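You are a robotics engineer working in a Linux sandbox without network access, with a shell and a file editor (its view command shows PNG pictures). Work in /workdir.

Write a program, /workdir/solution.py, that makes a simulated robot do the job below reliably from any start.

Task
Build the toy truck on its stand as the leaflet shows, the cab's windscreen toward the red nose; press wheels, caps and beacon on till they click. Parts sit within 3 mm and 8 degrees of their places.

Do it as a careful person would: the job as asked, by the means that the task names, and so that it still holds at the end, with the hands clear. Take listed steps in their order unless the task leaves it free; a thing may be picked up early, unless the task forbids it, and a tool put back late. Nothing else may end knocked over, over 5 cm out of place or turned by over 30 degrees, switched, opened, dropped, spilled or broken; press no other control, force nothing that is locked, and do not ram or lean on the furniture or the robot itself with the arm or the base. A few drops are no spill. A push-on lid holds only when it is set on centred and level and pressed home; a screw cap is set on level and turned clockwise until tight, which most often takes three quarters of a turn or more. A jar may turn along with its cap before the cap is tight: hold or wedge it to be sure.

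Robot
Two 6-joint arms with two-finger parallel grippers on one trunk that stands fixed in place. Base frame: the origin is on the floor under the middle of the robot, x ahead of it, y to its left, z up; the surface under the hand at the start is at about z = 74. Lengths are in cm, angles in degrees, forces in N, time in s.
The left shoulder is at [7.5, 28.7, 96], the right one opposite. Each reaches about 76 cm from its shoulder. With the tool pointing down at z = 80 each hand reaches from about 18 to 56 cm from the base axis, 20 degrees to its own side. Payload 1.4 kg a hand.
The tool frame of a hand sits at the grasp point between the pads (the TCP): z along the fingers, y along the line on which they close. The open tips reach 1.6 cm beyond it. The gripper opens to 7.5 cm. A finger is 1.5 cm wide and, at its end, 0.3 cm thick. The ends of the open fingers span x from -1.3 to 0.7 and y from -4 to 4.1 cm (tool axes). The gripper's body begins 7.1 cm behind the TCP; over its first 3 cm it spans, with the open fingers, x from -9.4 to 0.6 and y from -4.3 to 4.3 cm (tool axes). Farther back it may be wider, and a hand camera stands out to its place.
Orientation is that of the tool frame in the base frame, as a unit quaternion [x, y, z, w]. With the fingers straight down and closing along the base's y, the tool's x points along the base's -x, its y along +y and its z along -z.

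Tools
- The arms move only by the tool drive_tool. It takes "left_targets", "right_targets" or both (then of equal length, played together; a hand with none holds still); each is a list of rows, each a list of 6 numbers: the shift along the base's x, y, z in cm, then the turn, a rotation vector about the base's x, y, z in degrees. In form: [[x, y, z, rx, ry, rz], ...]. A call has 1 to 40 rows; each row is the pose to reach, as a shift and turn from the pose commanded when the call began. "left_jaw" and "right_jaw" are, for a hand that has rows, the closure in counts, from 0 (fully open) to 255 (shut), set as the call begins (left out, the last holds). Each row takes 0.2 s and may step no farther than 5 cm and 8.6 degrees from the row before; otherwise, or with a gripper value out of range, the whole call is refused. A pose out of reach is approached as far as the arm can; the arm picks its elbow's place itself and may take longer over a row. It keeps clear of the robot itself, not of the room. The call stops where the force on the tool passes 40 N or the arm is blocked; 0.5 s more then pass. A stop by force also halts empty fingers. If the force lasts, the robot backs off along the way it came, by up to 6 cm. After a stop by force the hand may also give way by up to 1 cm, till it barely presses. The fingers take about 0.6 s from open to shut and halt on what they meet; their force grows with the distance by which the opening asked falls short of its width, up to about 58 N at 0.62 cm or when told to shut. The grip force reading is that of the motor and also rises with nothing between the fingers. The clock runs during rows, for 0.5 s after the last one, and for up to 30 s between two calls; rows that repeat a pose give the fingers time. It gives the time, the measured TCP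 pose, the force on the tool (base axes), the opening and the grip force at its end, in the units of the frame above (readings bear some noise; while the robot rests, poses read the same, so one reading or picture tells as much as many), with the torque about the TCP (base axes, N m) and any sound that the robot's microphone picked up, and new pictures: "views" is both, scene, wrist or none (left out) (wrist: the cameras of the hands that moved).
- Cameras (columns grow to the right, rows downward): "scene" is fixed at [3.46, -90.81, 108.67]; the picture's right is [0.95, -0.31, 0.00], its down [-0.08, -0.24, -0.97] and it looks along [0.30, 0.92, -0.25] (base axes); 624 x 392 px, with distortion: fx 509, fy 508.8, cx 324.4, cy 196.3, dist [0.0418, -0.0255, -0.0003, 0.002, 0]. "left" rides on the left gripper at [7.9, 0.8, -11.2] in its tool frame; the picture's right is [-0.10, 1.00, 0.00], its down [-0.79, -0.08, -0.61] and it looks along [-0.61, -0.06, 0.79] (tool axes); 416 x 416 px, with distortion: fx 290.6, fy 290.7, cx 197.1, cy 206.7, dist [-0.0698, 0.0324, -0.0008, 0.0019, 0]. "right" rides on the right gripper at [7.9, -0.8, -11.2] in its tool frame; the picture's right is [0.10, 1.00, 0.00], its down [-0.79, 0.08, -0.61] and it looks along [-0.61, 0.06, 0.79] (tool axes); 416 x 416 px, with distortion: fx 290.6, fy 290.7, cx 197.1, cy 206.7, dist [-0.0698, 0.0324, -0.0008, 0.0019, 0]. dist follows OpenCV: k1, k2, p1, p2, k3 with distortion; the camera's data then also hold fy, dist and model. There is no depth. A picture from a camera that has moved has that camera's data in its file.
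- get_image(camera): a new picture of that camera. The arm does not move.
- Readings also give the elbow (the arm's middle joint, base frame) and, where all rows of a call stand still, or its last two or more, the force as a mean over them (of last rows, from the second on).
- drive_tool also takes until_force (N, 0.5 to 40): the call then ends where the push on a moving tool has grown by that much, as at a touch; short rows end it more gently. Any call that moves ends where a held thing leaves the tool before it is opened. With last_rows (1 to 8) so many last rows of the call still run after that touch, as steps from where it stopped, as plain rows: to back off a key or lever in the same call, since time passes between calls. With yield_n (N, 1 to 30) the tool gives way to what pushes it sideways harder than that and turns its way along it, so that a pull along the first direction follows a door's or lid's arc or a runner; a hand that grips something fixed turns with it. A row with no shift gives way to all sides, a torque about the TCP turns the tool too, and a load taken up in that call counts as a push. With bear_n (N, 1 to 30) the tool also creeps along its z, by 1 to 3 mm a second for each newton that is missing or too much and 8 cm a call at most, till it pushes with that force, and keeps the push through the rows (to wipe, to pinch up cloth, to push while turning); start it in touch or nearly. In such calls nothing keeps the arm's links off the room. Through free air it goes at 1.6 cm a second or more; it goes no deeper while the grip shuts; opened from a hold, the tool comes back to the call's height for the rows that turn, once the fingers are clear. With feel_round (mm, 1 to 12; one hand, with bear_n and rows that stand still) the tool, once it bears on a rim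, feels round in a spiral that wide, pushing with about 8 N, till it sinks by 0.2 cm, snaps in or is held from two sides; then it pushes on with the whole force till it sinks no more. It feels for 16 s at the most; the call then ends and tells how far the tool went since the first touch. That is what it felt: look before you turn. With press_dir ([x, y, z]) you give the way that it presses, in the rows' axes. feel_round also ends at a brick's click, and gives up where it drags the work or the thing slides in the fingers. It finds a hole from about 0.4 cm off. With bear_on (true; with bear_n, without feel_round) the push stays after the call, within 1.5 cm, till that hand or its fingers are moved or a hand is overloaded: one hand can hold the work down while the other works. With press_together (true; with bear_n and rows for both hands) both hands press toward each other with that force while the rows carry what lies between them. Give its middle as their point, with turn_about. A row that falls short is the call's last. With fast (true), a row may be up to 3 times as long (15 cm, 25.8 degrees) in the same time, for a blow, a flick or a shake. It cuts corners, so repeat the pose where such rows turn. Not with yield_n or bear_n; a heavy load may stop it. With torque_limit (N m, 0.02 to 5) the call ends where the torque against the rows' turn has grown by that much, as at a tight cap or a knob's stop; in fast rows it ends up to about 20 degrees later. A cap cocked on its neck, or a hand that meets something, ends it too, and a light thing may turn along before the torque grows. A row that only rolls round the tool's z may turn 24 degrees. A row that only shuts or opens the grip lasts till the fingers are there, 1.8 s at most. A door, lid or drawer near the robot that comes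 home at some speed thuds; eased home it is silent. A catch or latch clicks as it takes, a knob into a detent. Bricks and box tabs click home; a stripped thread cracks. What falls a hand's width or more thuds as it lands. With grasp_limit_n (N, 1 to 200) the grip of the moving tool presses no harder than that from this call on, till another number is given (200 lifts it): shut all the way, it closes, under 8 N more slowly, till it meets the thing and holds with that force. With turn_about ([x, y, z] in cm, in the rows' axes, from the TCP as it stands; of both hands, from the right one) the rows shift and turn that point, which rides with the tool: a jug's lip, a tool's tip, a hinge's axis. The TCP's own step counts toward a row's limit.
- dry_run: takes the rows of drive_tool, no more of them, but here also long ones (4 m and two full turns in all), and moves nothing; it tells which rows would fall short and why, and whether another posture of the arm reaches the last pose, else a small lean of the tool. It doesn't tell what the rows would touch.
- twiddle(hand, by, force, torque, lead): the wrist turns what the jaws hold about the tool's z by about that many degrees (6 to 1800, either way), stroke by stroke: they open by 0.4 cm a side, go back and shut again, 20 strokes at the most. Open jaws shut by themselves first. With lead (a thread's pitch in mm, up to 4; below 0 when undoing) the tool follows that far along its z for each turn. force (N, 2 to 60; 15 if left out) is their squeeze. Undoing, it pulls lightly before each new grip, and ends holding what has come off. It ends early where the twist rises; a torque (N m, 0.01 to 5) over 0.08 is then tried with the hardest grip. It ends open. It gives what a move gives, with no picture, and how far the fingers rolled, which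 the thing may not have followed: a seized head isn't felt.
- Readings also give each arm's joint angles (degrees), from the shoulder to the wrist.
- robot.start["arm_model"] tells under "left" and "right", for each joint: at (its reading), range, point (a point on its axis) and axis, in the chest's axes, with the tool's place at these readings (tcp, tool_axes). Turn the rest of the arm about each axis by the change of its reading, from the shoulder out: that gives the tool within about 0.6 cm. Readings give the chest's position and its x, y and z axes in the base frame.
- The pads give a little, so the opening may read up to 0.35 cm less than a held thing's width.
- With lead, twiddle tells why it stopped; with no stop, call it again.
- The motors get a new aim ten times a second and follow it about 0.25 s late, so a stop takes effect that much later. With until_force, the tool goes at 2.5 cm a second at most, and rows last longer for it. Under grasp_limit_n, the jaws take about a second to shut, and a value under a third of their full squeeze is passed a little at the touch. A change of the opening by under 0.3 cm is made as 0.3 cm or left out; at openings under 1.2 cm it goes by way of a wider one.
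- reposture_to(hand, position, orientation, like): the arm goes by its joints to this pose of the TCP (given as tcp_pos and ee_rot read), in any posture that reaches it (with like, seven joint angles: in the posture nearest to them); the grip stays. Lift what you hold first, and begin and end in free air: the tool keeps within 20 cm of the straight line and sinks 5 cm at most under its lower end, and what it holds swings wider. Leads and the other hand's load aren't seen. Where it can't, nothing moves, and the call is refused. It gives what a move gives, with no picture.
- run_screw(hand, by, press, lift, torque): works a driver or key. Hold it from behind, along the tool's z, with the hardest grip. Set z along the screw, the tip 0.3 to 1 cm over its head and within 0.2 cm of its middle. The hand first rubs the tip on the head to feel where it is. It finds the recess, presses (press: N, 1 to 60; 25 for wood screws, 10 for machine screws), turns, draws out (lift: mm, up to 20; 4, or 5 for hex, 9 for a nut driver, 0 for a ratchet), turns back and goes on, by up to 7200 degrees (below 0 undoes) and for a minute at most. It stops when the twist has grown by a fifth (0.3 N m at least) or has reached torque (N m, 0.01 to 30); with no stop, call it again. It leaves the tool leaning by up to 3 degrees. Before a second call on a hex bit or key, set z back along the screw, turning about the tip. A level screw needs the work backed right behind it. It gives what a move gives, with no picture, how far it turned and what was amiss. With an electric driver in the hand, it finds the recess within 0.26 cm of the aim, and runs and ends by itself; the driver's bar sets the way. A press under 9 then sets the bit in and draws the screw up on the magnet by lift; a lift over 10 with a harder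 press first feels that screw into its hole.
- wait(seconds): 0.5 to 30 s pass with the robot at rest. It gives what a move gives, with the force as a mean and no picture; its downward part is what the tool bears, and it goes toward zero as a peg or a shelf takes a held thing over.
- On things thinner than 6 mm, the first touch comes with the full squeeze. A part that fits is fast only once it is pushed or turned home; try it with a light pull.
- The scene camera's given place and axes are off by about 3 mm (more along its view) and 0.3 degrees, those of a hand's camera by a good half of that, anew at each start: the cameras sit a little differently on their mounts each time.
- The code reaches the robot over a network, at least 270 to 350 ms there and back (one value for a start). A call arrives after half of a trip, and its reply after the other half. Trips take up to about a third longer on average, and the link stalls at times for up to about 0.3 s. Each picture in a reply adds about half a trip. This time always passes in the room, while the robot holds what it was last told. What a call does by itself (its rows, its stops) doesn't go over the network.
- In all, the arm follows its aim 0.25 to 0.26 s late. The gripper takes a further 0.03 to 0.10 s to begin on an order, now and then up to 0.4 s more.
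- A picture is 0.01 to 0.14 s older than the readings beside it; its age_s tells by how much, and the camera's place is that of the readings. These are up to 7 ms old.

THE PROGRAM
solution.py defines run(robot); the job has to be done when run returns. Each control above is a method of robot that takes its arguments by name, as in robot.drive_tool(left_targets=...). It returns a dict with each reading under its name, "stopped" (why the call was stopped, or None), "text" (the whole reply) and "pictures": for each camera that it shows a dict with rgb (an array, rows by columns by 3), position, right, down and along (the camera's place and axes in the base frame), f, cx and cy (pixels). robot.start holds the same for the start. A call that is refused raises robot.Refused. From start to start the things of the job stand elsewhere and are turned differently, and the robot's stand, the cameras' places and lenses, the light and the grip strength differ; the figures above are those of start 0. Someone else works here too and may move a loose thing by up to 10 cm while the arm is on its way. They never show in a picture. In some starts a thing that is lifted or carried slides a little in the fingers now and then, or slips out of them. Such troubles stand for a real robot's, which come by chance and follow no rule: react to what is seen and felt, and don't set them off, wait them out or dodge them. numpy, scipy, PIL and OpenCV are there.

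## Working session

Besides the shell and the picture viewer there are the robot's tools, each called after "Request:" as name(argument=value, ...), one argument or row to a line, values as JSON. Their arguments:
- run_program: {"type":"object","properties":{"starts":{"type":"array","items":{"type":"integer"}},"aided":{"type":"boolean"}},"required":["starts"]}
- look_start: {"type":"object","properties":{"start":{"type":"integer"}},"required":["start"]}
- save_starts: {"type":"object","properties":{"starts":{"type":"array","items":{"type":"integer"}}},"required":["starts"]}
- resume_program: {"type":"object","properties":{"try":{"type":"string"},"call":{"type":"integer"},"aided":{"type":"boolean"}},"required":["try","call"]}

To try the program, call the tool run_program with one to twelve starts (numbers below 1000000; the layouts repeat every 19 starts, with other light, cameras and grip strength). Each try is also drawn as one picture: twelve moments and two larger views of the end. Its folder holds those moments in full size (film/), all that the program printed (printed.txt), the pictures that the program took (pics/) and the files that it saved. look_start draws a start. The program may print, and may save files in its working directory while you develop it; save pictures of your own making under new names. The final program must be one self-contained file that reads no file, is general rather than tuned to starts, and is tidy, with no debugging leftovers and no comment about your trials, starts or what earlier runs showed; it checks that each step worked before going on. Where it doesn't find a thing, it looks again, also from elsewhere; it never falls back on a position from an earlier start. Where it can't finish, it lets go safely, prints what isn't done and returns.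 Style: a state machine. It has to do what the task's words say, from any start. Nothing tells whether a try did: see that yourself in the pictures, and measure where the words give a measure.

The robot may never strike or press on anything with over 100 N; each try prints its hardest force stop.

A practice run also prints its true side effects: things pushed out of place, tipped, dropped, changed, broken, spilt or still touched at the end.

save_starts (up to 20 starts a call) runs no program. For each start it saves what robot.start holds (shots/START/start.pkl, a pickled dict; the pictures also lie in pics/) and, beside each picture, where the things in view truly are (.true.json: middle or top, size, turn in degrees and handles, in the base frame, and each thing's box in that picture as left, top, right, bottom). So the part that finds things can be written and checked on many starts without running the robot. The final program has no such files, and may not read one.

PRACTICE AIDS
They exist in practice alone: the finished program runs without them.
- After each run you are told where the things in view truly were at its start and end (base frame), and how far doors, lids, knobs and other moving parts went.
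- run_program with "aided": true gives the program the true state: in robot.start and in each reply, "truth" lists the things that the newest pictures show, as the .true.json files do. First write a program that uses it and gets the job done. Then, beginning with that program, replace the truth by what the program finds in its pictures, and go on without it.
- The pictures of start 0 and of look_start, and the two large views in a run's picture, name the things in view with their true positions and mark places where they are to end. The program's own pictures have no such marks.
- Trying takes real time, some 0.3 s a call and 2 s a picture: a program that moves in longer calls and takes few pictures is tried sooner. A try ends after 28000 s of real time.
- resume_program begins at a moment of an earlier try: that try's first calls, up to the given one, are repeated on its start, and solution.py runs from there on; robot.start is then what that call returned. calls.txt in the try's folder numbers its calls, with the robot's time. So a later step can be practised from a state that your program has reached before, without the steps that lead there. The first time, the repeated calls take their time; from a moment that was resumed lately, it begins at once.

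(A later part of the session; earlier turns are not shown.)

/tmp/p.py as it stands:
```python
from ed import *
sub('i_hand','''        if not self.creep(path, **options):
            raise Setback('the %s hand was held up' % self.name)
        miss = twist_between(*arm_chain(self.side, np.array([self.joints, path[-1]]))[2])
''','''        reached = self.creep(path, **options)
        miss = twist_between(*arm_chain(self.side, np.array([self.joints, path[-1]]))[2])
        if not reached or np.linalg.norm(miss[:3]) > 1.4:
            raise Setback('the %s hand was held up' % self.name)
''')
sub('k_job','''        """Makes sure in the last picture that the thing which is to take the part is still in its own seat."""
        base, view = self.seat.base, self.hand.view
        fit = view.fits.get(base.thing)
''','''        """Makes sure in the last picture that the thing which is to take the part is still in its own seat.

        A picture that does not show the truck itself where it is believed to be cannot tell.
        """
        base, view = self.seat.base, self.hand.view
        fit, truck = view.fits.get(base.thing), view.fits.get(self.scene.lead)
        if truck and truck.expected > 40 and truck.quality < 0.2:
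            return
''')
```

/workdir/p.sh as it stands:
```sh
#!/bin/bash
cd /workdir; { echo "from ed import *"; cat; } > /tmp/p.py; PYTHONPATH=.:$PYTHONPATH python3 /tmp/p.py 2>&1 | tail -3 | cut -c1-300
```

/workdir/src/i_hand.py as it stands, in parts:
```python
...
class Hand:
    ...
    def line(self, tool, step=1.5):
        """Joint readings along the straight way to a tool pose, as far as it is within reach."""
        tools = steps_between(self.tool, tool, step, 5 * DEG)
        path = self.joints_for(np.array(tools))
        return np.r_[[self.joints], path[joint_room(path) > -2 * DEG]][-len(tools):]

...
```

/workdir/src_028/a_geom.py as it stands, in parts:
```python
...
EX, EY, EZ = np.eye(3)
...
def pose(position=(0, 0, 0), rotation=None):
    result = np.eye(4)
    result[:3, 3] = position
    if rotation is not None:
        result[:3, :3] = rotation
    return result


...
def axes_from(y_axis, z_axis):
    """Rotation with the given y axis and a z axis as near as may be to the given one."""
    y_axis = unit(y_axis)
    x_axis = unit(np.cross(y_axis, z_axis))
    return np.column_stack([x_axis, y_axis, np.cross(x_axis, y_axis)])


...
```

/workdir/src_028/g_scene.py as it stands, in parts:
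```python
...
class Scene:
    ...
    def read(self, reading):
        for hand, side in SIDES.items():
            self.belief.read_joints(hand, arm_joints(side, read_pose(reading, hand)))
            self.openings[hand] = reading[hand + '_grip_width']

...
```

```bash
cd /workdir && cp -r src src_029 && ./p.sh <<'E'
sub('a_geom','from scipy.optimize import least_squares\n','')
sub('c_parts','ALONG_Y = pose(rotation=axes_from(EX, EY))\n','')
sub('a_geom','Lengths are in cm, angles in radians unless a name says degrees, and poses are 4 x 4 matrices.','''The hand cameras follow every part by its edges, and a Kalman filter learns the arms' errors from what they see.
Job, at the end of the file, is the state machine. Lengths are in cm and poses are 4 x 4 matrices; angles are in
radians, but for the plain numbers in tables, deviations and directions of sight, which are in degrees.''')
E
cat > wrapl.py <<'E'
import ast,glob,io,tokenize
W=120
def toks(line):
    out=[]
    try:
        for t in tokenize.generate_tokens(io.StringIO(line.lstrip()+'\n').readline): out.append(t)
    except (tokenize.TokenError,IndentationError): pass
    return out
def wrap(line,inside):
    ind=len(line)-len(line.lstrip()); stack=[]; cands=[]
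    T=[t for t in toks(line) if t.string.strip()]
    for i,t in enumerate(T):
        s,a,b=t.string,t.start[1]+ind,t.end[1]+ind
        col=stack[-1] if stack else (ind if inside else None)
        if col is not None and i:
            pri={'for':0,'if':0.2,'else':0.3,'or':0.4,'and':0.5,'+':1.2,'-':1.3,'@':1.6,'*':1.6,'&':1.0}.get(s)
            if pri is not None and line[a-1]==' ' and line[b:b+1]==' ': cands.append((len(stack),pri,a,col))
            if s==',' and line[b:b+1]==' ': cands.append((len(stack),0.6,b+1,col))
        if t.type==tokenize.OP and s in '([{': stack.append(b)
        if t.type==tokenize.OP and s in ')]}':
            if stack: stack.pop()
            else: inside=False
    ok=[(d+p*0.6-a/400,a,c) for d,p,a,c in cands if len(line[:a].rstrip())<=W and c+len(line[a:])<=W and a>c+8]
    if not ok: return None
    _,a,c=min(ok); return line[:a].rstrip()+'\n'+' '*c+line[a:]
for f in sorted(glob.glob('src/*.py')):
    src=open(f).read(); before=ast.dump(ast.parse(src)); L=src.split('\n')
    depth={}; d=0
    for t in tokenize.generate_tokens(io.StringIO(src).readline):
        depth.setdefault(t.start[0],d)
        if t.type==tokenize.OP and t.string in '([{': d+=1
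        if t.type==tokenize.OP and t.string in ')]}': d-=1
    for i,l in enumerate(L):
        if len(l)>W:
            w=None if '"""' in l or i+1 not in depth else wrap(l,depth[i+1]>0)
            if w: L[i]=w; print(w)
            else: print('MANUAL',f,'|'+l)
    new='\n'.join(L); assert ast.dump(ast.parse(new))==before; open(f,'w').write(new)
E
python3 wrapl.py > w.txt; grep -v MANUAL w.txt | cut -c1-125 | head -130; grep MANUAL w.txt
```

```text
        self.middle, self.half = (self.corners.min(axis=0) + self.corners.max(axis=0)) / 2, np.ptp(self.corners,
                                                                                                   axis=0) / 2
    def __init__(self, name, count, shape, colour, rests, sizes=None, anchor=(0, 0, 0), spun=False, period=360,
                 grip=200):
MOTOR = Kind('motor', 4, motor_shape(), 'yellow', rolled(0, 90, -90, 140, -140) + pitched(90, -90), (2, 22),
             anchor=(1.3, 0, 0))
SPACER = Kind('spacer', 4, sleeve_shape('blue', 0.64, 2.28, 0.27), 'blue', rolled(0, 90), (0.6, 6), spun=True,
              period=180)
            box(-2.0, 8.0, -1.2, 1.2, -13.0, -11.4, 'black'),
            box(-1.3, 1.3, -1.3, 1.3, -2.5, 0.3, 'black', frame=camera)]
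            self.casts.append([np.median(a[on_mat]), np.median(b[on_mat]),
                               np.log(np.percentile(coarse[on_mat, 1], 80))])
        scores = (shares[0]
                  * (1 - shares[1])) @ self.weights[chosen] * (1 - 0.1 * (shifts ** 2).sum(axis=1) / radius ** 2)
        telling = ramp(np.abs((beside * normals).sum(axis=1)), 5,
                       11) * ramp(np.linalg.norm(ends[:, 1] - ends[:, 0], axis=1), 4, 20)
        profiles = self.ridges(self.trace[:, :, None]
                               + np.array([0, -6, -4, 4, 6])[:, None] * self.normals[:, None, None])
        ridge = min((np.average(profiles[way, 0].clip(-0.03, 0.03), weights=self.telling[way]) for way in ways),
                    default=0)
        self.steps = self.ratings = ((here >= before) & (here > after)) * ramp(here, 0.004, 0.016) * ramp(here, 0.16,
                                                                                                          0.1)
        radius = 1.7 * kind.shape.radius * view.lens.f / np.linalg.norm(view.on_level(pixel, MAT_LEVEL + 1)
                                                                        - view.camera[:3, 3])
    left = (UPPER_ARM + FOREARM) * (np.cos((JOINT_RANGE[2, 0] - straight) / 2)
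                                    - np.cos((joints[..., 2] - straight) / 2))
            self.hints = [hint for hint in self.hints
                          if not any(hint is other for other in near)] + [(kind, point, merit)]
        known = [(thing.shape, inverse(self.frame(thing)))
                 for thing in self.things if thing.sightings > 1 and not thing.fitted]
        result = [(PLATFORM, np.eye(4))] + [(thing.shape, move @ self.frame(thing)
                                             if thing.fitted else self.frame(thing))
        for thing in sorted(self.things,
                            key=lambda thing: (not thing.sure, thing is not self.lead, -thing.shape.radius)):
            if not (thing is self.mat and view.anchored or thing in (self.mat, self.stand)
                    and hand not in self.calibrated):
            self.cover[index] += 0.5 * ((sample(view.bare, view.project(points[index])[None])[0] < 0.3)
                                        - self.cover[index])
        fits = [Fit(GRID, guess, doubt + lever @ spread(0.1, 0.5) @ lever.T, [view], others, (3, 1.5, 0.8, 0.5),
                    guess @ pose(shift))
            rated = [(quality(np.array(other)), np.array(other)) for other in product((-2, 0, 2), (-2, 0, 2), (0,))
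                     if any(other)]
            floor = spread([0.0008 * distance, 0.0008 * distance, max(depth, 0.003 * distance)], 0.15,
                           swing(EZ, unit(offset)))
                           damping @ fit.pull, alone=key is self.leaflet
                           or fit.quality < 0.5 and view.hand in self.calibrated)
        self.accept(view, self.chassis,
                    Fit(CHASSIS.shape, level @ ON_STAND, doubt, [view], others, (1.5, 0.9), best.frame))
                    for other in [other for other in self.things
                                  if not other.sure and other.shape.radius < kind.shape.radius]:
        lead, unlike = self.frame(self.lead), [other.shape for other in (MAT, STAND, CHASSIS, *LOOSE_KINDS)
                                               if other is not kind]
                for fit in self.identify(view, kind, pixel, masks, loose=True,
                                         levels=[lead[2, 3] + 0.1, lead[2, 3] + 0.8]):
        grid = np.array(list(product(np.arange(-2.2, 2.3, 0.12), np.arange(-2.6, 2.7, 0.12),
                                     (0, 0.5)[:1 + (kind is BATTERY)])))
            shading = Patch(view, kind, view.project(fit.frame[:3, 3]),
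                            []).shading(fit.frame) if kind in SLEEVES else 0.6
        shown = view.sees(apply(fit.frame, kind.shape.cloud),
                          [item for item in others if item[0] is not MAT.shape]).mean()
        return (edges > (0.35 if kind in (CAP, BEACON) else 0.5) and fit.overlap > 0.6 and fit.support > 6
                and fit.surprise < 25
        fits = [Fit(thing.shape, guess, wide, [view], others, (6, 3, 1.5, 0.9), twisted(guess, twist))
                for twist in twists]
            change, sureness = twist_between(frame, settled), np.diag([0, 0, 0.03 ** -2, (0.7 * DEG) ** -2,
                                                                       (0.7 * DEG) ** -2, 0])
            if change @ np.linalg.solve(self.belief.doubt(thing, None) + spread(0.06, 7 / kind.shape.radius),
                                        change) < 12:
        self.belief.absorb(thing, hand, np.eye(4), held,
                           np.diag([0, 0.02 ** -2, 0, (0.5 * DEG) ** -2, 0, (0.5 * DEG) ** -2]),
        if any((shape.distance(apply(inverse(frame), links[:, :3])) < links[:, 3]).any()
               for shape, frame in self.walls):
        if index and min(np.linalg.norm(steps[index - 1:index + 1], axis=1)) > 0.7 and angle_between(steps[index - 1],
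                                                                                                     step) > 45 * DEG:
        aims = [step for start, end in zip([self.command, *aims], aims)
                for step in steps_between(start, end, 4.6, 8 * DEG)]
        path = np.r_[self.joints_for(np.array(tools[:2])),
                     [self.scene.belief.joints_near(self.name, tool) for tool in tools[2:]]]
        yaws, tilts, rolls = (grid.ravel() * DEG
                              for grid in np.meshgrid(np.arange(-180, 180, 15), np.arange(-40, 51, 10),
                if room.in_view(tool, target) and room.arm_fits(joints) and room.hand_gap(tool, self.opening,
                                                                                          load) > margin:
    leans = np.array([[np.sin(angle), across, np.cos(angle)] for angle in (-1.1, -0.3, 0.3, 1.1)
                      for across in (-0.2, 0.2)])
    return [frame @ pose(rotation=turn(EZ, level + 2 * np.pi * k / spins) @ flip) for flip in flips
            for k in range(spins)]
                                         + 1.5 * (1 + tools[:, 2, 2]) + 2 * np.abs(tools[:, 2, 1])
                                         + self.grasps.costs[columns] / 2)
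        x, y = np.meshgrid(np.arange(MAT_BOX[0] + 4, MAT_BOX[1] - 3.9, 1.5),
                           np.arange(MAT_BOX[2] + 4, MAT_BOX[3] - 3.9, 1.5))
        taken = self.rooms[0].cloud[(self.rooms[0].cloud[:, 2] > MAT_LEVEL + 0.3)
                                    & (self.rooms[0].cloud[:, 2] < MAT_LEVEL + 12)]
        free = np.minimum(*(cKDTree(some[:, :2]).query(points[:, :2])[0] + more
                            for some, more in ((taken, 0), (covered, 0.7))))
                        result.append((lookalikes(self.kind, pose(spot + clear * EZ, rotation), spins), settled,
                                       abs(lean) / 50))
        return self.cheapest(starts, self.stands([(frames, self.LIFT) for frames, _, _ in rests],
                                                 0.8)) if rests else None
        toll = self.REGRASP + np.array([cost + 0.01 * np.linalg.norm(frames[0][:3, 3] - here)
                                        for frames, _, cost in rests])
    WAYS = {CHASSIS: (0, {}, 0), MOTOR: (0.6, {0.12: 0.4, -0.08: 0.22}, 0),
            WHEEL: (0.92, {0.35: 0.63, -0.15: 0.34}, 0.2),
    return [motors, far, [wheel for wheel in wheels if wheel not in far], spacers, [deck], caps, [battery], [cab],
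            [beacon]]
    for yaw, lean, roll in product(np.arange(0, 360, 15) * DEG, np.arange(-40, 41, 10) * DEG,
                                   np.arange(-30, 31, 10) * DEG):
        yield pose(top - rotation @ corner,
                   rotation), 0.5 * np.hypot(lean, roll) + 0.1 * np.hypot(*(rotation @ (WRIST_TO_TCP + 5 * EZ))[:2])
        free = np.minimum(*(joint_room(scene.belief.joints_for(hand, tools + pose(up * EZ) - np.eye(4)))
                            for up in (0, 2)))
            gap = min(room.hand_gap(shifted(tool, up * way), opening) for up in (0, 1.5, 3)
                      for way in (EZ, upward(tool)))
            hint = scene.take_hint([kind for kind in LOOSE_KINDS if len(scene.of_kind(kind)) < kind.count],
                                   self.reach())
            views = [(apply(scene.frame(scene.mat), (*(offset + (-side * along, across)), 0)), 24,
                      (50, -50, 0)[self.sweeps % 3])
                     for side in (self.hand.side, -self.hand.side)
                     for along, across in [(0, -12), (5, 8)] + self.SURVEY]
            hand.approach(self.before(seat.stroke + 0.3, offset), seat.inward, sway=0.2,
                          learn=max(0.8 / (1 + attempt / 2), 0.35),
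            points = apply(self.scene.frame(self.thing), -shape.half[2:, None] * EZ if self.thing.kind.spun
                           else shape.corners)
        self.mishap = self.mishap or bool(scene.lead) and np.linalg.norm(hand.tool[:2, 3]
                                                                         - scene.frame(scene.lead)[:2, 3]) < 16
MANUAL src/c_parts.py |    """A sort of part: its shape, the colour it is found by, the ways it can rest on a level and the grip (N) it bears."""
MANUAL src/f_belief.py |        """The joint readings for a pose in free air; if the arm is too short, the tool leans back toward the shoulder."""
MANUAL src/g_scene.py |        """The middle, in its own frame, of the edge of the chassis that has ridden up on a block of the stand; else None."""
MANUAL src/g_scene.py |        if thing.astray and kind.colour != 'bright' and self.over_truck(self.frame(thing)[:3, 3]) and not (tracked and tracked.taken):
MANUAL src/g_scene.py |        """Whether the view shows a motor's axle on the other face than believed; from the side, its outline has told."""
MANUAL src/j_plan.py |    """Poses of the tool, with costs, in which its shut fingertips are beside this edge of the chassis, where it sticks out."""
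MANUAL src/k_job.py |        """Whether the last picture shows a part in its seat; None if it cannot tell. A white cap shows by hiding its post."""
MANUAL src/k_job.py |        """Each hand looks at the chassis from several sides, which calibrates it, and then over its half of the table."""
MANUAL src/k_job.py |        """Takes the pictures of the first tour, and then looks again for the leaflet's ends and for parts that showed in part."""
MANUAL src/k_job.py |        """Pushes the part in by stages, so lightly that it stops at what it meets. Tells whether it went all the way."""
MANUAL src/k_job.py |        """Brings a hand to just above the best of these poses on a base, and gives that pose as the last picture has it."""
```

```bash
cd /workdir && cat src/d_vision.py
```

```text
# ---------------------------------------------------------------- vision

MAT_TINT = np.array([-0.42, -0.17, np.log(110)])
MARGIN = 10


def chroma(rgb):
    """Log ratios of red and blue to green."""
    logs = np.log(rgb + 4)
    return logs[..., 0] - logs[..., 1], logs[..., 2] - logs[..., 1]


def colour_shares(rgb):
    """For balanced colours, how far each pixel belongs to each of COLOURS (0 to 1)."""
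    a, b = chroma(rgb)
    light = rgb.mean(axis=-1)
    lit = ramp(rgb.max(axis=-1), 22, 40)
    neutral = ramp(np.hypot(a - 0.01, b), 0.2, 0.1)
    shares = {
        'any': np.ones_like(a),
        'mat': ramp(a, -0.12, -0.26) * ramp(b, -0.42, -0.32) * ramp(b, 0.12, 0.0),
        'wood': ramp(a, -0.16, -0.02) * ramp(a, 0.42, 0.3) * ramp(b, -0.14, -0.22) * ramp(b, -0.7, -0.55) * lit,
        'red': ramp(a, 0.3, 0.5) * ramp(b + 0.15 * a, -0.36, -0.2) * lit,
        'orange': ramp(a, 0.24, 0.38) * ramp(b + 0.15 * a, -0.2, -0.36) * lit,
        'yellow': ramp(b, -0.45, -0.65) * ramp(a, -0.2, -0.05) * ramp(a, 0.42, 0.3) * lit,
        'blue': ramp(b, 0.1, 0.28) * ramp(a, -0.03, -0.16),
        'green': ramp(b, -0.27, -0.4) * ramp(a, -0.25, -0.42) * lit,
        'white': neutral * ramp(light, 45, 80),
        'bright': neutral * ramp(light, 90, 115),
        'grey': ramp(np.hypot(a + 0.05, b), 0.26, 0.14) * ramp(light, 25, 45),
        'black': ramp(np.hypot(a, b), 0.34, 0.18) * ramp(light, 100, 75),
    }
    return np.stack([shares[name] for name in COLOURS], axis=-1).astype(np.float32)


class Lens:
    """Takes distortion, colour cast and exposure out of one camera's pictures, going by the green mat."""

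    def __init__(self, picture):
        height, width = picture['rgb'].shape[:2]
        self.f = picture['f']
        self.centre = np.array([picture['cx'], picture['cy']]) + MARGIN
        given = np.array([[self.f, 0, picture['cx']], [0, picture.get('fy', self.f), picture['cy']], [0, 0, 1]])
        ideal = np.array([[self.f, 0, self.centre[0]], [0, self.f, self.centre[1]], [0, 0, 1]])
        self.size = (width + 2 * MARGIN, height + 2 * MARGIN)
        self.maps = cv2.initUndistortRectifyMap(given, np.array(picture.get('dist', np.zeros(5)), float), None,
                                                ideal, self.size, cv2.CV_32FC1)
        self.inside = ((self.maps[0] > 3) & (self.maps[0] < width - 4)
                       & (self.maps[1] > 3) & (self.maps[1] < height - 4))
        self.casts = []

    def develop(self, picture):
        rgb = cv2.remap(picture['rgb'].astype(np.float32), *self.maps, cv2.INTER_CUBIC,
                        borderMode=cv2.BORDER_REPLICATE).clip(0, 255)
        coarse = cv2.resize(rgb, None, fx=0.25, fy=0.25, interpolation=cv2.INTER_AREA)
        a, b = chroma(coarse)
        on_mat = (a < -0.22) & (coarse[..., 1] > 50) & (np.abs(b + 0.17) < 0.22)
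        if on_mat.mean() > 0.04:
            self.casts.append([np.median(a[on_mat]), np.median(b[on_mat]),
                               np.log(np.percentile(coarse[on_mat, 1], 80))])
        red, blue, light = np.median(self.casts[-15:], axis=0) - MAT_TINT if self.casts else np.zeros(3)
        return rgb * np.exp(-light - np.array([red, 0, blue])).astype(np.float32)


class View:
    """A picture and the pose of its camera."""

    def __init__(self, lens, picture, camera):
        self.lens, self.camera = lens, camera
        self.rgb = lens.develop(picture)
        self.smooth = cv2.GaussianBlur(self.rgb, (0, 0), 0.6)
        self.shares = colour_shares(self.smooth)
        light = np.log(self.rgb.clip(0).sum(axis=2) + 10)
        self.ridges = cv2.GaussianBlur(light, (0, 0), 0.7) - cv2.GaussianBlur(light, (0, 0), 1.6)
        self.bare = cv2.erode(colour_shares(cv2.blur(self.rgb, (5, 5)))[..., COLOURS.index('mat')], np.ones((5, 5)))

    def share(self, colour):
        return self.shares[..., COLOURS.index(colour)]

    def project(self, points):
        local = apply(inverse(self.camera), points)
        return self.lens.centre + self.lens.f * local[..., :2] / np.maximum(local[..., 2:], 0.5)

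    def rays(self, pixels):
        flat = (np.asarray(pixels, float) - self.lens.centre) / self.lens.f
        return unit(np.concatenate([flat, np.ones_like(flat[..., :1])], axis=-1)) @ self.camera[:3, :3].T

    def on_level(self, pixels, height):
        rays, eye = self.rays(pixels), self.camera[:3, 3]
        return eye + rays * (height - eye[2]) / np.minimum(rays[..., 2:], -1e-3)

    def strange_slopes(self, others):
        """The slopes of the brightness, but for those at the edges of these shapes."""
        slopes = np.dstack(np.gradient(cv2.GaussianBlur(np.log(self.rgb.sum(axis=2) + 10), (0, 0), 0.9))[::-1])
        for shape, frame in others:
            edges = Edges(self, shape, frame, 0, [item for item in others if item[1] is not frame])
            for pixel in edges.pixels.round().astype(int).tolist() if len(edges.points) else ():
                cv2.circle(slopes, pixel, 3, (0, 0), -1)
        return slopes

    def sees(self, points, others=()):
        """Which points lie in the picture with nothing known in front of them."""
        pixels = np.round(self.project(points)).astype(int)
        seen = ((pixels >= 0) & (pixels < self.lens.size)).all(axis=1)
        seen &= (points - self.camera[:3, 3]) @ self.camera[:3, 2] > 1
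        seen[seen] = self.lens.inside[pixels[seen, 1], pixels[seen, 0]]
        eye = self.camera[:3, 3]
        rays = unit(points - eye)
        for shape, frame in others:
            to_middle = apply(frame, shape.middle) - eye
            near = seen & (to_middle @ to_middle - (rays @ to_middle) ** 2 < (shape.radius + 0.2) ** 2)
            if near.any():
                back = inverse(frame)
                seen[near] = ~shape.hides(apply(back, eye), apply(back, points[near]), grow=0.05, short=0.2)
        return seen


def sample(image, pixels):
    return cv2.remap(image, pixels[..., 0].astype(np.float32), pixels[..., 1].astype(np.float32),
                     cv2.INTER_LINEAR, borderMode=cv2.BORDER_REPLICATE)


class Edges:
    """The edge points of a shape that a view should show, and what it shows across each of them."""

    STEP = 0.5

    def __init__(self, view, shape, frame, reach, others=()):
        self.view = view
        eye = apply(inverse(frame), view.camera[:3, 3])
        sight = eye - shape.points
        left, right = (sight * shape.left).sum(axis=1) > 0, (sight * shape.right).sum(axis=1) > 0
        index = np.flatnonzero((left != right) | (left & shape.sharp))
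        index = index[view.sees(apply(frame, shape.points[index]), others)]
        if len(index):
            index = index[~shape.hides(eye, shape.points[index], grow=-0.01)]
        self.points, self.weights = shape.points[index], shape.weights[index]
        if not len(index):
            return
        self.pixels = view.project(apply(frame, self.points))
        along = view.project(apply(frame, self.points + 0.01 * shape.tangents[index])) - self.pixels
        along = unit(along)
        rightward = np.c_[-along[:, 1], along[:, 0]]
        left, right = left[index], right[index]
        self.normals = np.where(left[:, None], rightward, -rightward)
        inner = np.where(left, shape.colours[index, 0], shape.colours[index, 1])
        outer = np.where(left & right, shape.colours[index, 1], -1)
        beside = view.rays(self.pixels + 1.5 * self.normals) @ frame[:3, :3]
        before_own = outer < 0
        before_own[before_own] = shape.hides(eye, eye + 200 * beside[before_own])
        outer[before_own] = 0
        self.telling = np.where((outer < 0) & (inner > 0) | shape.telling[index], 1.0, 0.1) * self.weights
        self.telling[inner == COLOURS.index('black')] *= 0.35
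        self.along, self.inner, self.outer = along, inner, outer
        if reach:
            self.scan(reach)

    def best_shifts(self, radius, count=1):
        """The shifts (px) of all points together at which the colours beside them suit best."""
        chosen = np.flatnonzero((self.inner > 0) & (self.telling > 0.5 * self.weights))
        chosen = chosen[::max(1, len(chosen) // 250)]
        if not len(chosen):
            return np.zeros((1, 2))
        steps = np.arange(-int(radius / 2), int(radius / 2) + 1) * 2
        shifts = np.stack(np.meshgrid(steps, steps), axis=-1).reshape(-1, 2)
        shares = []
        for side in (-2.5, 2.5):
            pixels = np.round(self.pixels[chosen] + side * self.normals[chosen]).astype(int) + shifts[:, None]
            pixels = pixels.clip(0, np.array(self.view.lens.size) - 1)
            shares.append(self.view.shares[pixels[..., 1], pixels[..., 0], self.inner[chosen]])
        scores = (shares[0]
                  * (1 - shares[1])) @ self.weights[chosen] * (1 - 0.1 * (shifts ** 2).sum(axis=1) / radius ** 2)
        best = []
        for _ in range(count):
            best.append(shifts[scores.argmax()])
            scores[np.linalg.norm(shifts - best[-1], axis=1) < 7] = -1
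        return np.array(best)

    def outlined(self, slopes, shifts):
        """For each shift (px) of all points together, the share of them across which the brightness has a slope."""
        across = (sample(slopes, self.pixels + shifts[:, None]) * self.normals).sum(axis=2)
        return ramp(np.abs(across), 0.01, 0.05) @ self.telling / self.telling.sum()

    def scan(self, reach):
        """Finds the colour steps across each point and rates how well they suit its faces."""
        along, inner, outer = self.along, self.inner, self.outer
        pad = 5
        steps = np.arange(-int(reach / self.STEP) - pad, int(reach / self.STEP) + pad + 1) * self.STEP
        line = self.pixels[:, None] + steps[None, :, None] * self.normals[:, None]
        rgb = sum(sample(self.view.rgb, line + k * along[:, None]) for k in (-1, 0, 1)) / 3
        change = rgb[:, 4:] + rgb[:, 3:-1] - rgb[:, 1:-3] - rgb[:, :-4]
        level = cv2.blur(rgb.mean(axis=2), (13, 1))[:, 2:-2] + 25
        grey = change.mean(axis=2)
        strength = np.sqrt(0.5 * grey ** 2 + 1.5 * ((change - grey[..., None]) ** 2).sum(axis=2))
        before, here, after = (strength[:, pad - 2 + k:strength.shape[1] - pad + 2 + k] for k in (-1, 0, 1))
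        bend = np.minimum(before - 2 * here + after, -1e-6)
        self.offsets = steps[pad:-pad] + self.STEP * np.clip(0.5 * (before - after) / bend, -0.5, 0.5)
        contrast = here / level[:, pad - 2:level.shape[1] - pad + 2]
        column, row = np.moveaxis(np.round(line).astype(int).clip(0, np.array(self.view.lens.size) - 1), -1, 0)
        own, other = (self.view.shares[row, column, colour[:, None]] for colour in (inner, np.maximum(outer, 0)))
        middle = rgb.shape[1] // 2
        self.telling = self.telling * (0.15 + 0.85 * ramp(rgb[:, middle - 5:middle + 6].max(axis=(1, 2)), 35, 75))
        count = here.shape[1]
        within = np.maximum(own[:, :count], own[:, 2:count + 2])
        beyond = np.where((outer < 0)[:, None], 1 - 0.85 * np.minimum(own[:, -count:], own[:, -count - 2:-2]),
                          np.maximum(other[:, -count:], other[:, -count - 2:-2]))
        beyond = np.where(((inner == 0) & (outer < 0))[:, None], 1, beyond)
        self.steps = ((here >= before) & (here > after)) * ramp(contrast, 0.05, 0.3)
        self.ratings = self.steps * (0.15 + 0.85 * within * beyond)

    def found(self, frame):
        """Per point: how clear a step, of whatever colours, lies within a pixel of it."""
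        moved = ((self.view.project(apply(frame, self.points)) - self.pixels) * self.normals).sum(axis=1)
        return (np.minimum(2 * self.steps, 1) * ramp(np.abs(self.offsets - moved[:, None]), 1.1, 0.6)).max(axis=1)

    def match(self, frame, width):
        """Per point: how far the best step lies from it (px), its rating, and the gain of a twist."""
        world = apply(frame, self.points)
        moved = ((self.view.project(world) - self.pixels) * self.normals).sum(axis=1)
        gaps = self.offsets - moved[:, None]
        ratings = self.ratings / (1 + (gaps / width) ** 2) ** 2
        best = np.arange(len(gaps)), ratings.argmax(axis=1)
        local = apply(inverse(self.view.camera), world)
        depth = local[:, 2:]
        slope = np.c_[self.normals, -(self.normals * local[:, :2]).sum(axis=1, keepdims=True) / depth]
        slope = (self.view.lens.f * slope / depth) @ self.view.camera[:3, :3].T
        return gaps[best], ratings[best], np.c_[slope, np.cross(world - frame[:3, 3], slope)]


class Lines(Edges):
    """The stretches of the mat's grid that a view should show, and the bright ridges across each of them."""

    def __init__(self, view, grid, frame, reach, others=()):
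        self.view = view
        ends = view.project(apply(frame, grid.spots[:, [0, -1]]))
        normals = unit((ends[:, 1] - ends[:, 0])[:, ::-1] * [-1, 1])
        beside = view.project(apply(frame, grid.points + np.cross(EZ, grid.tangents))) - ends.mean(axis=1)
        telling = ramp(np.abs((beside * normals).sum(axis=1)), 5,
                       11) * ramp(np.linalg.norm(ends[:, 1] - ends[:, 0], axis=1), 4, 20)
        index = np.flatnonzero((telling > 0.15) & view.sees(apply(frame, grid.points)))
        index = index[view.sees(apply(frame, grid.spots[index, ::8].reshape(-1, 3)), others).reshape(-1, 3).all(axis=1)]
        if len(index):
            index = index[sample(view.bare, view.project(apply(frame, grid.spots[index]))).min(axis=1) > 0.5]
        self.points, self.spots, self.lengthwise = grid.points[index], grid.spots[index], grid.tangents[index, 0] > 0
        self.trace, self.normals, self.telling = view.project(apply(frame, self.spots)), normals[index], telling[index]
        self.pixels, self.weights = self.trace[:, 8], 6 * self.telling
        if reach and len(index):
            self.scan(reach)

    def ridges(self, pixels):
        """The mean ridge along each stretch, for pixels by stretch, spot and step."""
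        return sample(self.view.ridges, pixels.reshape(len(pixels), -1, 2)).reshape(pixels.shape[:3]).mean(axis=1)

    def nearest_shift(self, frame):
        """The shift of the grid in its plane, by half a square at most, that lays it on the ridges."""
        shift, steps = np.zeros(3), np.linspace(-1, 1, 51)
        for across, chosen in ((EX, ~self.lengthwise), (EY, self.lengthwise)):
            if chosen.any():
                spots = apply(frame, self.spots[chosen][:, :, None] + steps[:, None] * across)
                profile = self.telling[chosen] @ self.ridges(self.view.project(spots)).clip(0, 0.03) ** 2
                shift += across * steps[cv2.GaussianBlur(profile[None], (0, 1), 2.5).argmax()]
        return shift

    def contrast(self):
        """How far the ridges on the lines stand out from the grain beside them, for the fainter way of lines."""
        profiles = self.ridges(self.trace[:, :, None]
                               + np.array([0, -6, -4, 4, 6])[:, None] * self.normals[:, None, None])
        ways = [way for way in (self.lengthwise, ~self.lengthwise) if way.sum() > 3]
        ridge = min((np.average(profiles[way, 0].clip(-0.03, 0.03), weights=self.telling[way]) for way in ways),
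                    default=0)
        return ridge / (1.5 * np.median(np.abs(profiles[:, 1:])))

    def scan(self, reach):
        steps = np.arange(-int(reach / self.STEP) - 1, int(reach / self.STEP) + 2) * self.STEP
        profiles = self.ridges(self.trace[:, :, None] + steps[:, None] * self.normals[:, None, None])
        before, here, after = profiles[:, :-2], profiles[:, 1:-1], profiles[:, 2:]
        bend = np.minimum(before - 2 * here + after, -1e-9)
        self.offsets = steps[1:-1] + self.STEP * np.clip(0.5 * (before - after) / bend, -0.5, 0.5)
        self.steps = self.ratings = ((here >= before) & (here > after)) * ramp(here, 0.004, 0.016) * ramp(here, 0.16,
                                                                                                          0.1)


def scanner(shape):
    return Lines if shape is GRID else Edges


class Fit:
    """The pose of a shape that best suits the edges in some views and a prior guess.

    quality is the share of the expected edge that was found with its colours, and support its amount;
    match is the share that was found with any colours.
    """

    NOISE = 1.0

    def __init__(self, shape, guess, covariance, views, others=(), widths=(6, 3, 1.5, 0.8), start=None):
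        self.frame = guess if start is None else start
        prior = np.linalg.inv(covariance)
        self.information = np.zeros((6, 6))
        self.quality = self.match = self.support = self.expected = 0.0
        for width in widths:
            scans = [scanner(shape)(view, shape, self.frame, 2 * width + 1.5, others) for view in views]
            scans = [scan for scan in scans if len(scan.points)]
            if not scans:
                break
            for _ in range(4):
                gaps, ratings, gains = (np.concatenate(part) for part in
                                        zip(*(scan.match(self.frame, width) for scan in scans)))
                shares = np.concatenate([scan.weights for scan in scans])
                weights = shares * ratings / (self.NOISE ** 2 + 0.25 * width ** 2)
                self.information = gains.T @ (gains * weights[:, None])
                pull = gains.T @ (weights * gaps) + prior @ twist_between(self.frame, guess)
                self.frame = twisted(self.frame, np.linalg.solve(self.information + prior, pull))
            telling = np.concatenate([scan.telling for scan in scans])
            self.support, self.expected = (telling * ratings).sum(), telling.sum()
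            self.quality = self.support / self.expected
            self.match = telling @ np.concatenate([scan.found(self.frame) for scan in scans]) / self.expected
        self.covariance = np.linalg.inv(self.information + prior)
        change = twist_between(guess, self.frame)
        self.pull = prior @ change
        self.surprise = change @ self.pull



def silhouette(view, shape, frame, mask, value, corner=(0, 0), rim=0):
    """Paints a shape's outline into a mask whose first pixel lies at the given corner."""
    for solid in shape.solids:
        corners = apply(frame, solid.corners)
        depths = (corners - view.camera[:3, 3]) @ view.camera[:3, 2] - 2
        front, back = corners[depths > 0], corners[depths <= 0]
        if len(front):
            shares = depths[depths > 0, None] / (depths[depths > 0, None] - depths[depths <= 0])
            cuts = front[:, None] + shares[..., None] * (back - front[:, None])
            pixels = view.project(np.r_[front, cuts.reshape(-1, 3)]) - corner
            hull = cv2.convexHull(np.round(4 * pixels).astype(np.int32))
            cv2.fillConvexPoly(mask, hull, value, shift=2)
            if rim:
                cv2.polylines(mask, [hull], True, value, rim, shift=2)


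class Patch:
    """The part of a picture round a pixel that has the colours of one kind of part."""

    def __init__(self, view, kind, pixel, others):
        self.view, self.kind, self.shape = view, kind, kind.shape
        radius = 1.7 * kind.shape.radius * view.lens.f / np.linalg.norm(view.on_level(pixel, MAT_LEVEL + 1)
                                                                        - view.camera[:3, 3])
        pixel = np.clip(pixel, 0, np.array(view.lens.size) - 1)
        self.corner = np.maximum(np.round(pixel - radius - 4), 0).astype(int)
        window = tuple(slice(low, int(middle + radius + 5)) for low, middle in zip(self.corner[::-1], pixel[::-1]))
        self.clear = view.lens.inside[window].astype(np.uint8)
        for shape, frame in others:
            if shape.radius < 20 or shape is LEAFLET.shape and kind.colour == 'bright':
                silhouette(view, shape, frame, self.clear, 0, self.corner)
        self.own = np.max([view.share(colour)[window] for colour in kind.colours], axis=0) * self.clear
        key = ((view.share(kind.colour)[window] > 0.5) * self.clear).astype(np.uint8)
        count, labels, stats, middles = cv2.connectedComponentsWithStats(key)
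        apart = np.linalg.norm(middles[1:] + self.corner - pixel, axis=1) - np.sqrt(stats[1:, cv2.CC_STAT_AREA])
        self.key = labels == (1 + apart.argmin() if count > 1 else -1)
        self.pixels = np.moveaxis(np.mgrid[:self.clear.shape[0], :self.clear.shape[1]][::-1], 0, -1) + self.corner
        self.near = (np.linalg.norm(self.pixels - pixel, axis=-1) < 0.84 * radius) & (self.clear > 0)
        self.rgb = np.dstack([view.rgb[window], self.own * (0 if kind.colour == 'bright' else 200)])

    def overlap(self, frame):
        """How well the shape at this pose covers the patch, and the patch fills it (0 to 1)."""
        mask = np.zeros(self.clear.shape, np.uint8)
        silhouette(self.view, self.shape, frame, mask, 1, self.corner)
        mask = (mask & self.clear) > 0
        return self.own[mask].sum() / (mask.sum() + (self.key & ~mask).sum() + 1)

    def shading(self, frame):
        """The share of the variation round the pixel that a softly lit sleeve at this pose explains."""
        back, planes = inverse(frame), self.shape.solids[0].planes
        eye, rays = apply(back, self.view.camera[:3, 3]), self.view.rays(self.pixels) @ back[:3, :3].T
        rates = rays @ planes[:, :3].T
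        crossings = -(planes[:, :3] @ eye + planes[:, 3]) / np.where(np.abs(rates) < 1e-9, 1e-9, rates)
        entries = np.where(rates < 0, crossings, 0)
        depths = entries.max(axis=-1, keepdims=True)
        hit = depths < np.where(rates >= 0, crossings, 999).min(axis=-1, keepdims=True)
        hole = np.linalg.norm((eye + depths * rays)[..., :2], axis=-1) < 0.26
        terms = hit * np.dstack([hit, planes[entries.argmax(axis=-1), :3], hole])
        terms, rgb = cv2.GaussianBlur(terms.astype(np.float32), (0, 0), 0.8)[self.near], self.rgb[self.near]
        if len(rgb) < 50:
            return 0.0
        terms, rgb = terms - terms.mean(axis=0), rgb - rgb.mean(axis=0)
        damping = np.diag([1, *[1 + 0.01 * hit.sum()] * 3, 1])
        rest = rgb - terms @ np.linalg.solve(terms.T @ terms + damping, terms.T @ rgb)
        return 1 - (rest ** 2).sum() / ((rgb ** 2).sum() + 1)

    def rate(self, fit):
        """Gives a fit its merit. A small sleeve's outline says little about how it lies, so its shading counts too."""
        fit.overlap = self.overlap(fit.frame)
        fit.bonus = self.shading(fit.frame) - 0.85 if self.kind in SLEEVES else 0
        fit.merit = fit.quality + fit.overlap + 5 * fit.bonus
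        return fit.merit

    def filling(self, frame):
        """The share of what shows of the shape at this pose that has its colours."""
        mask = np.zeros(self.clear.shape, np.uint8)
        silhouette(self.view, self.shape, frame, mask, 1, self.corner)
        mask = (mask & self.clear) > 0
        return (self.own[mask].sum() + 20) / (mask.sum() + 20)
```

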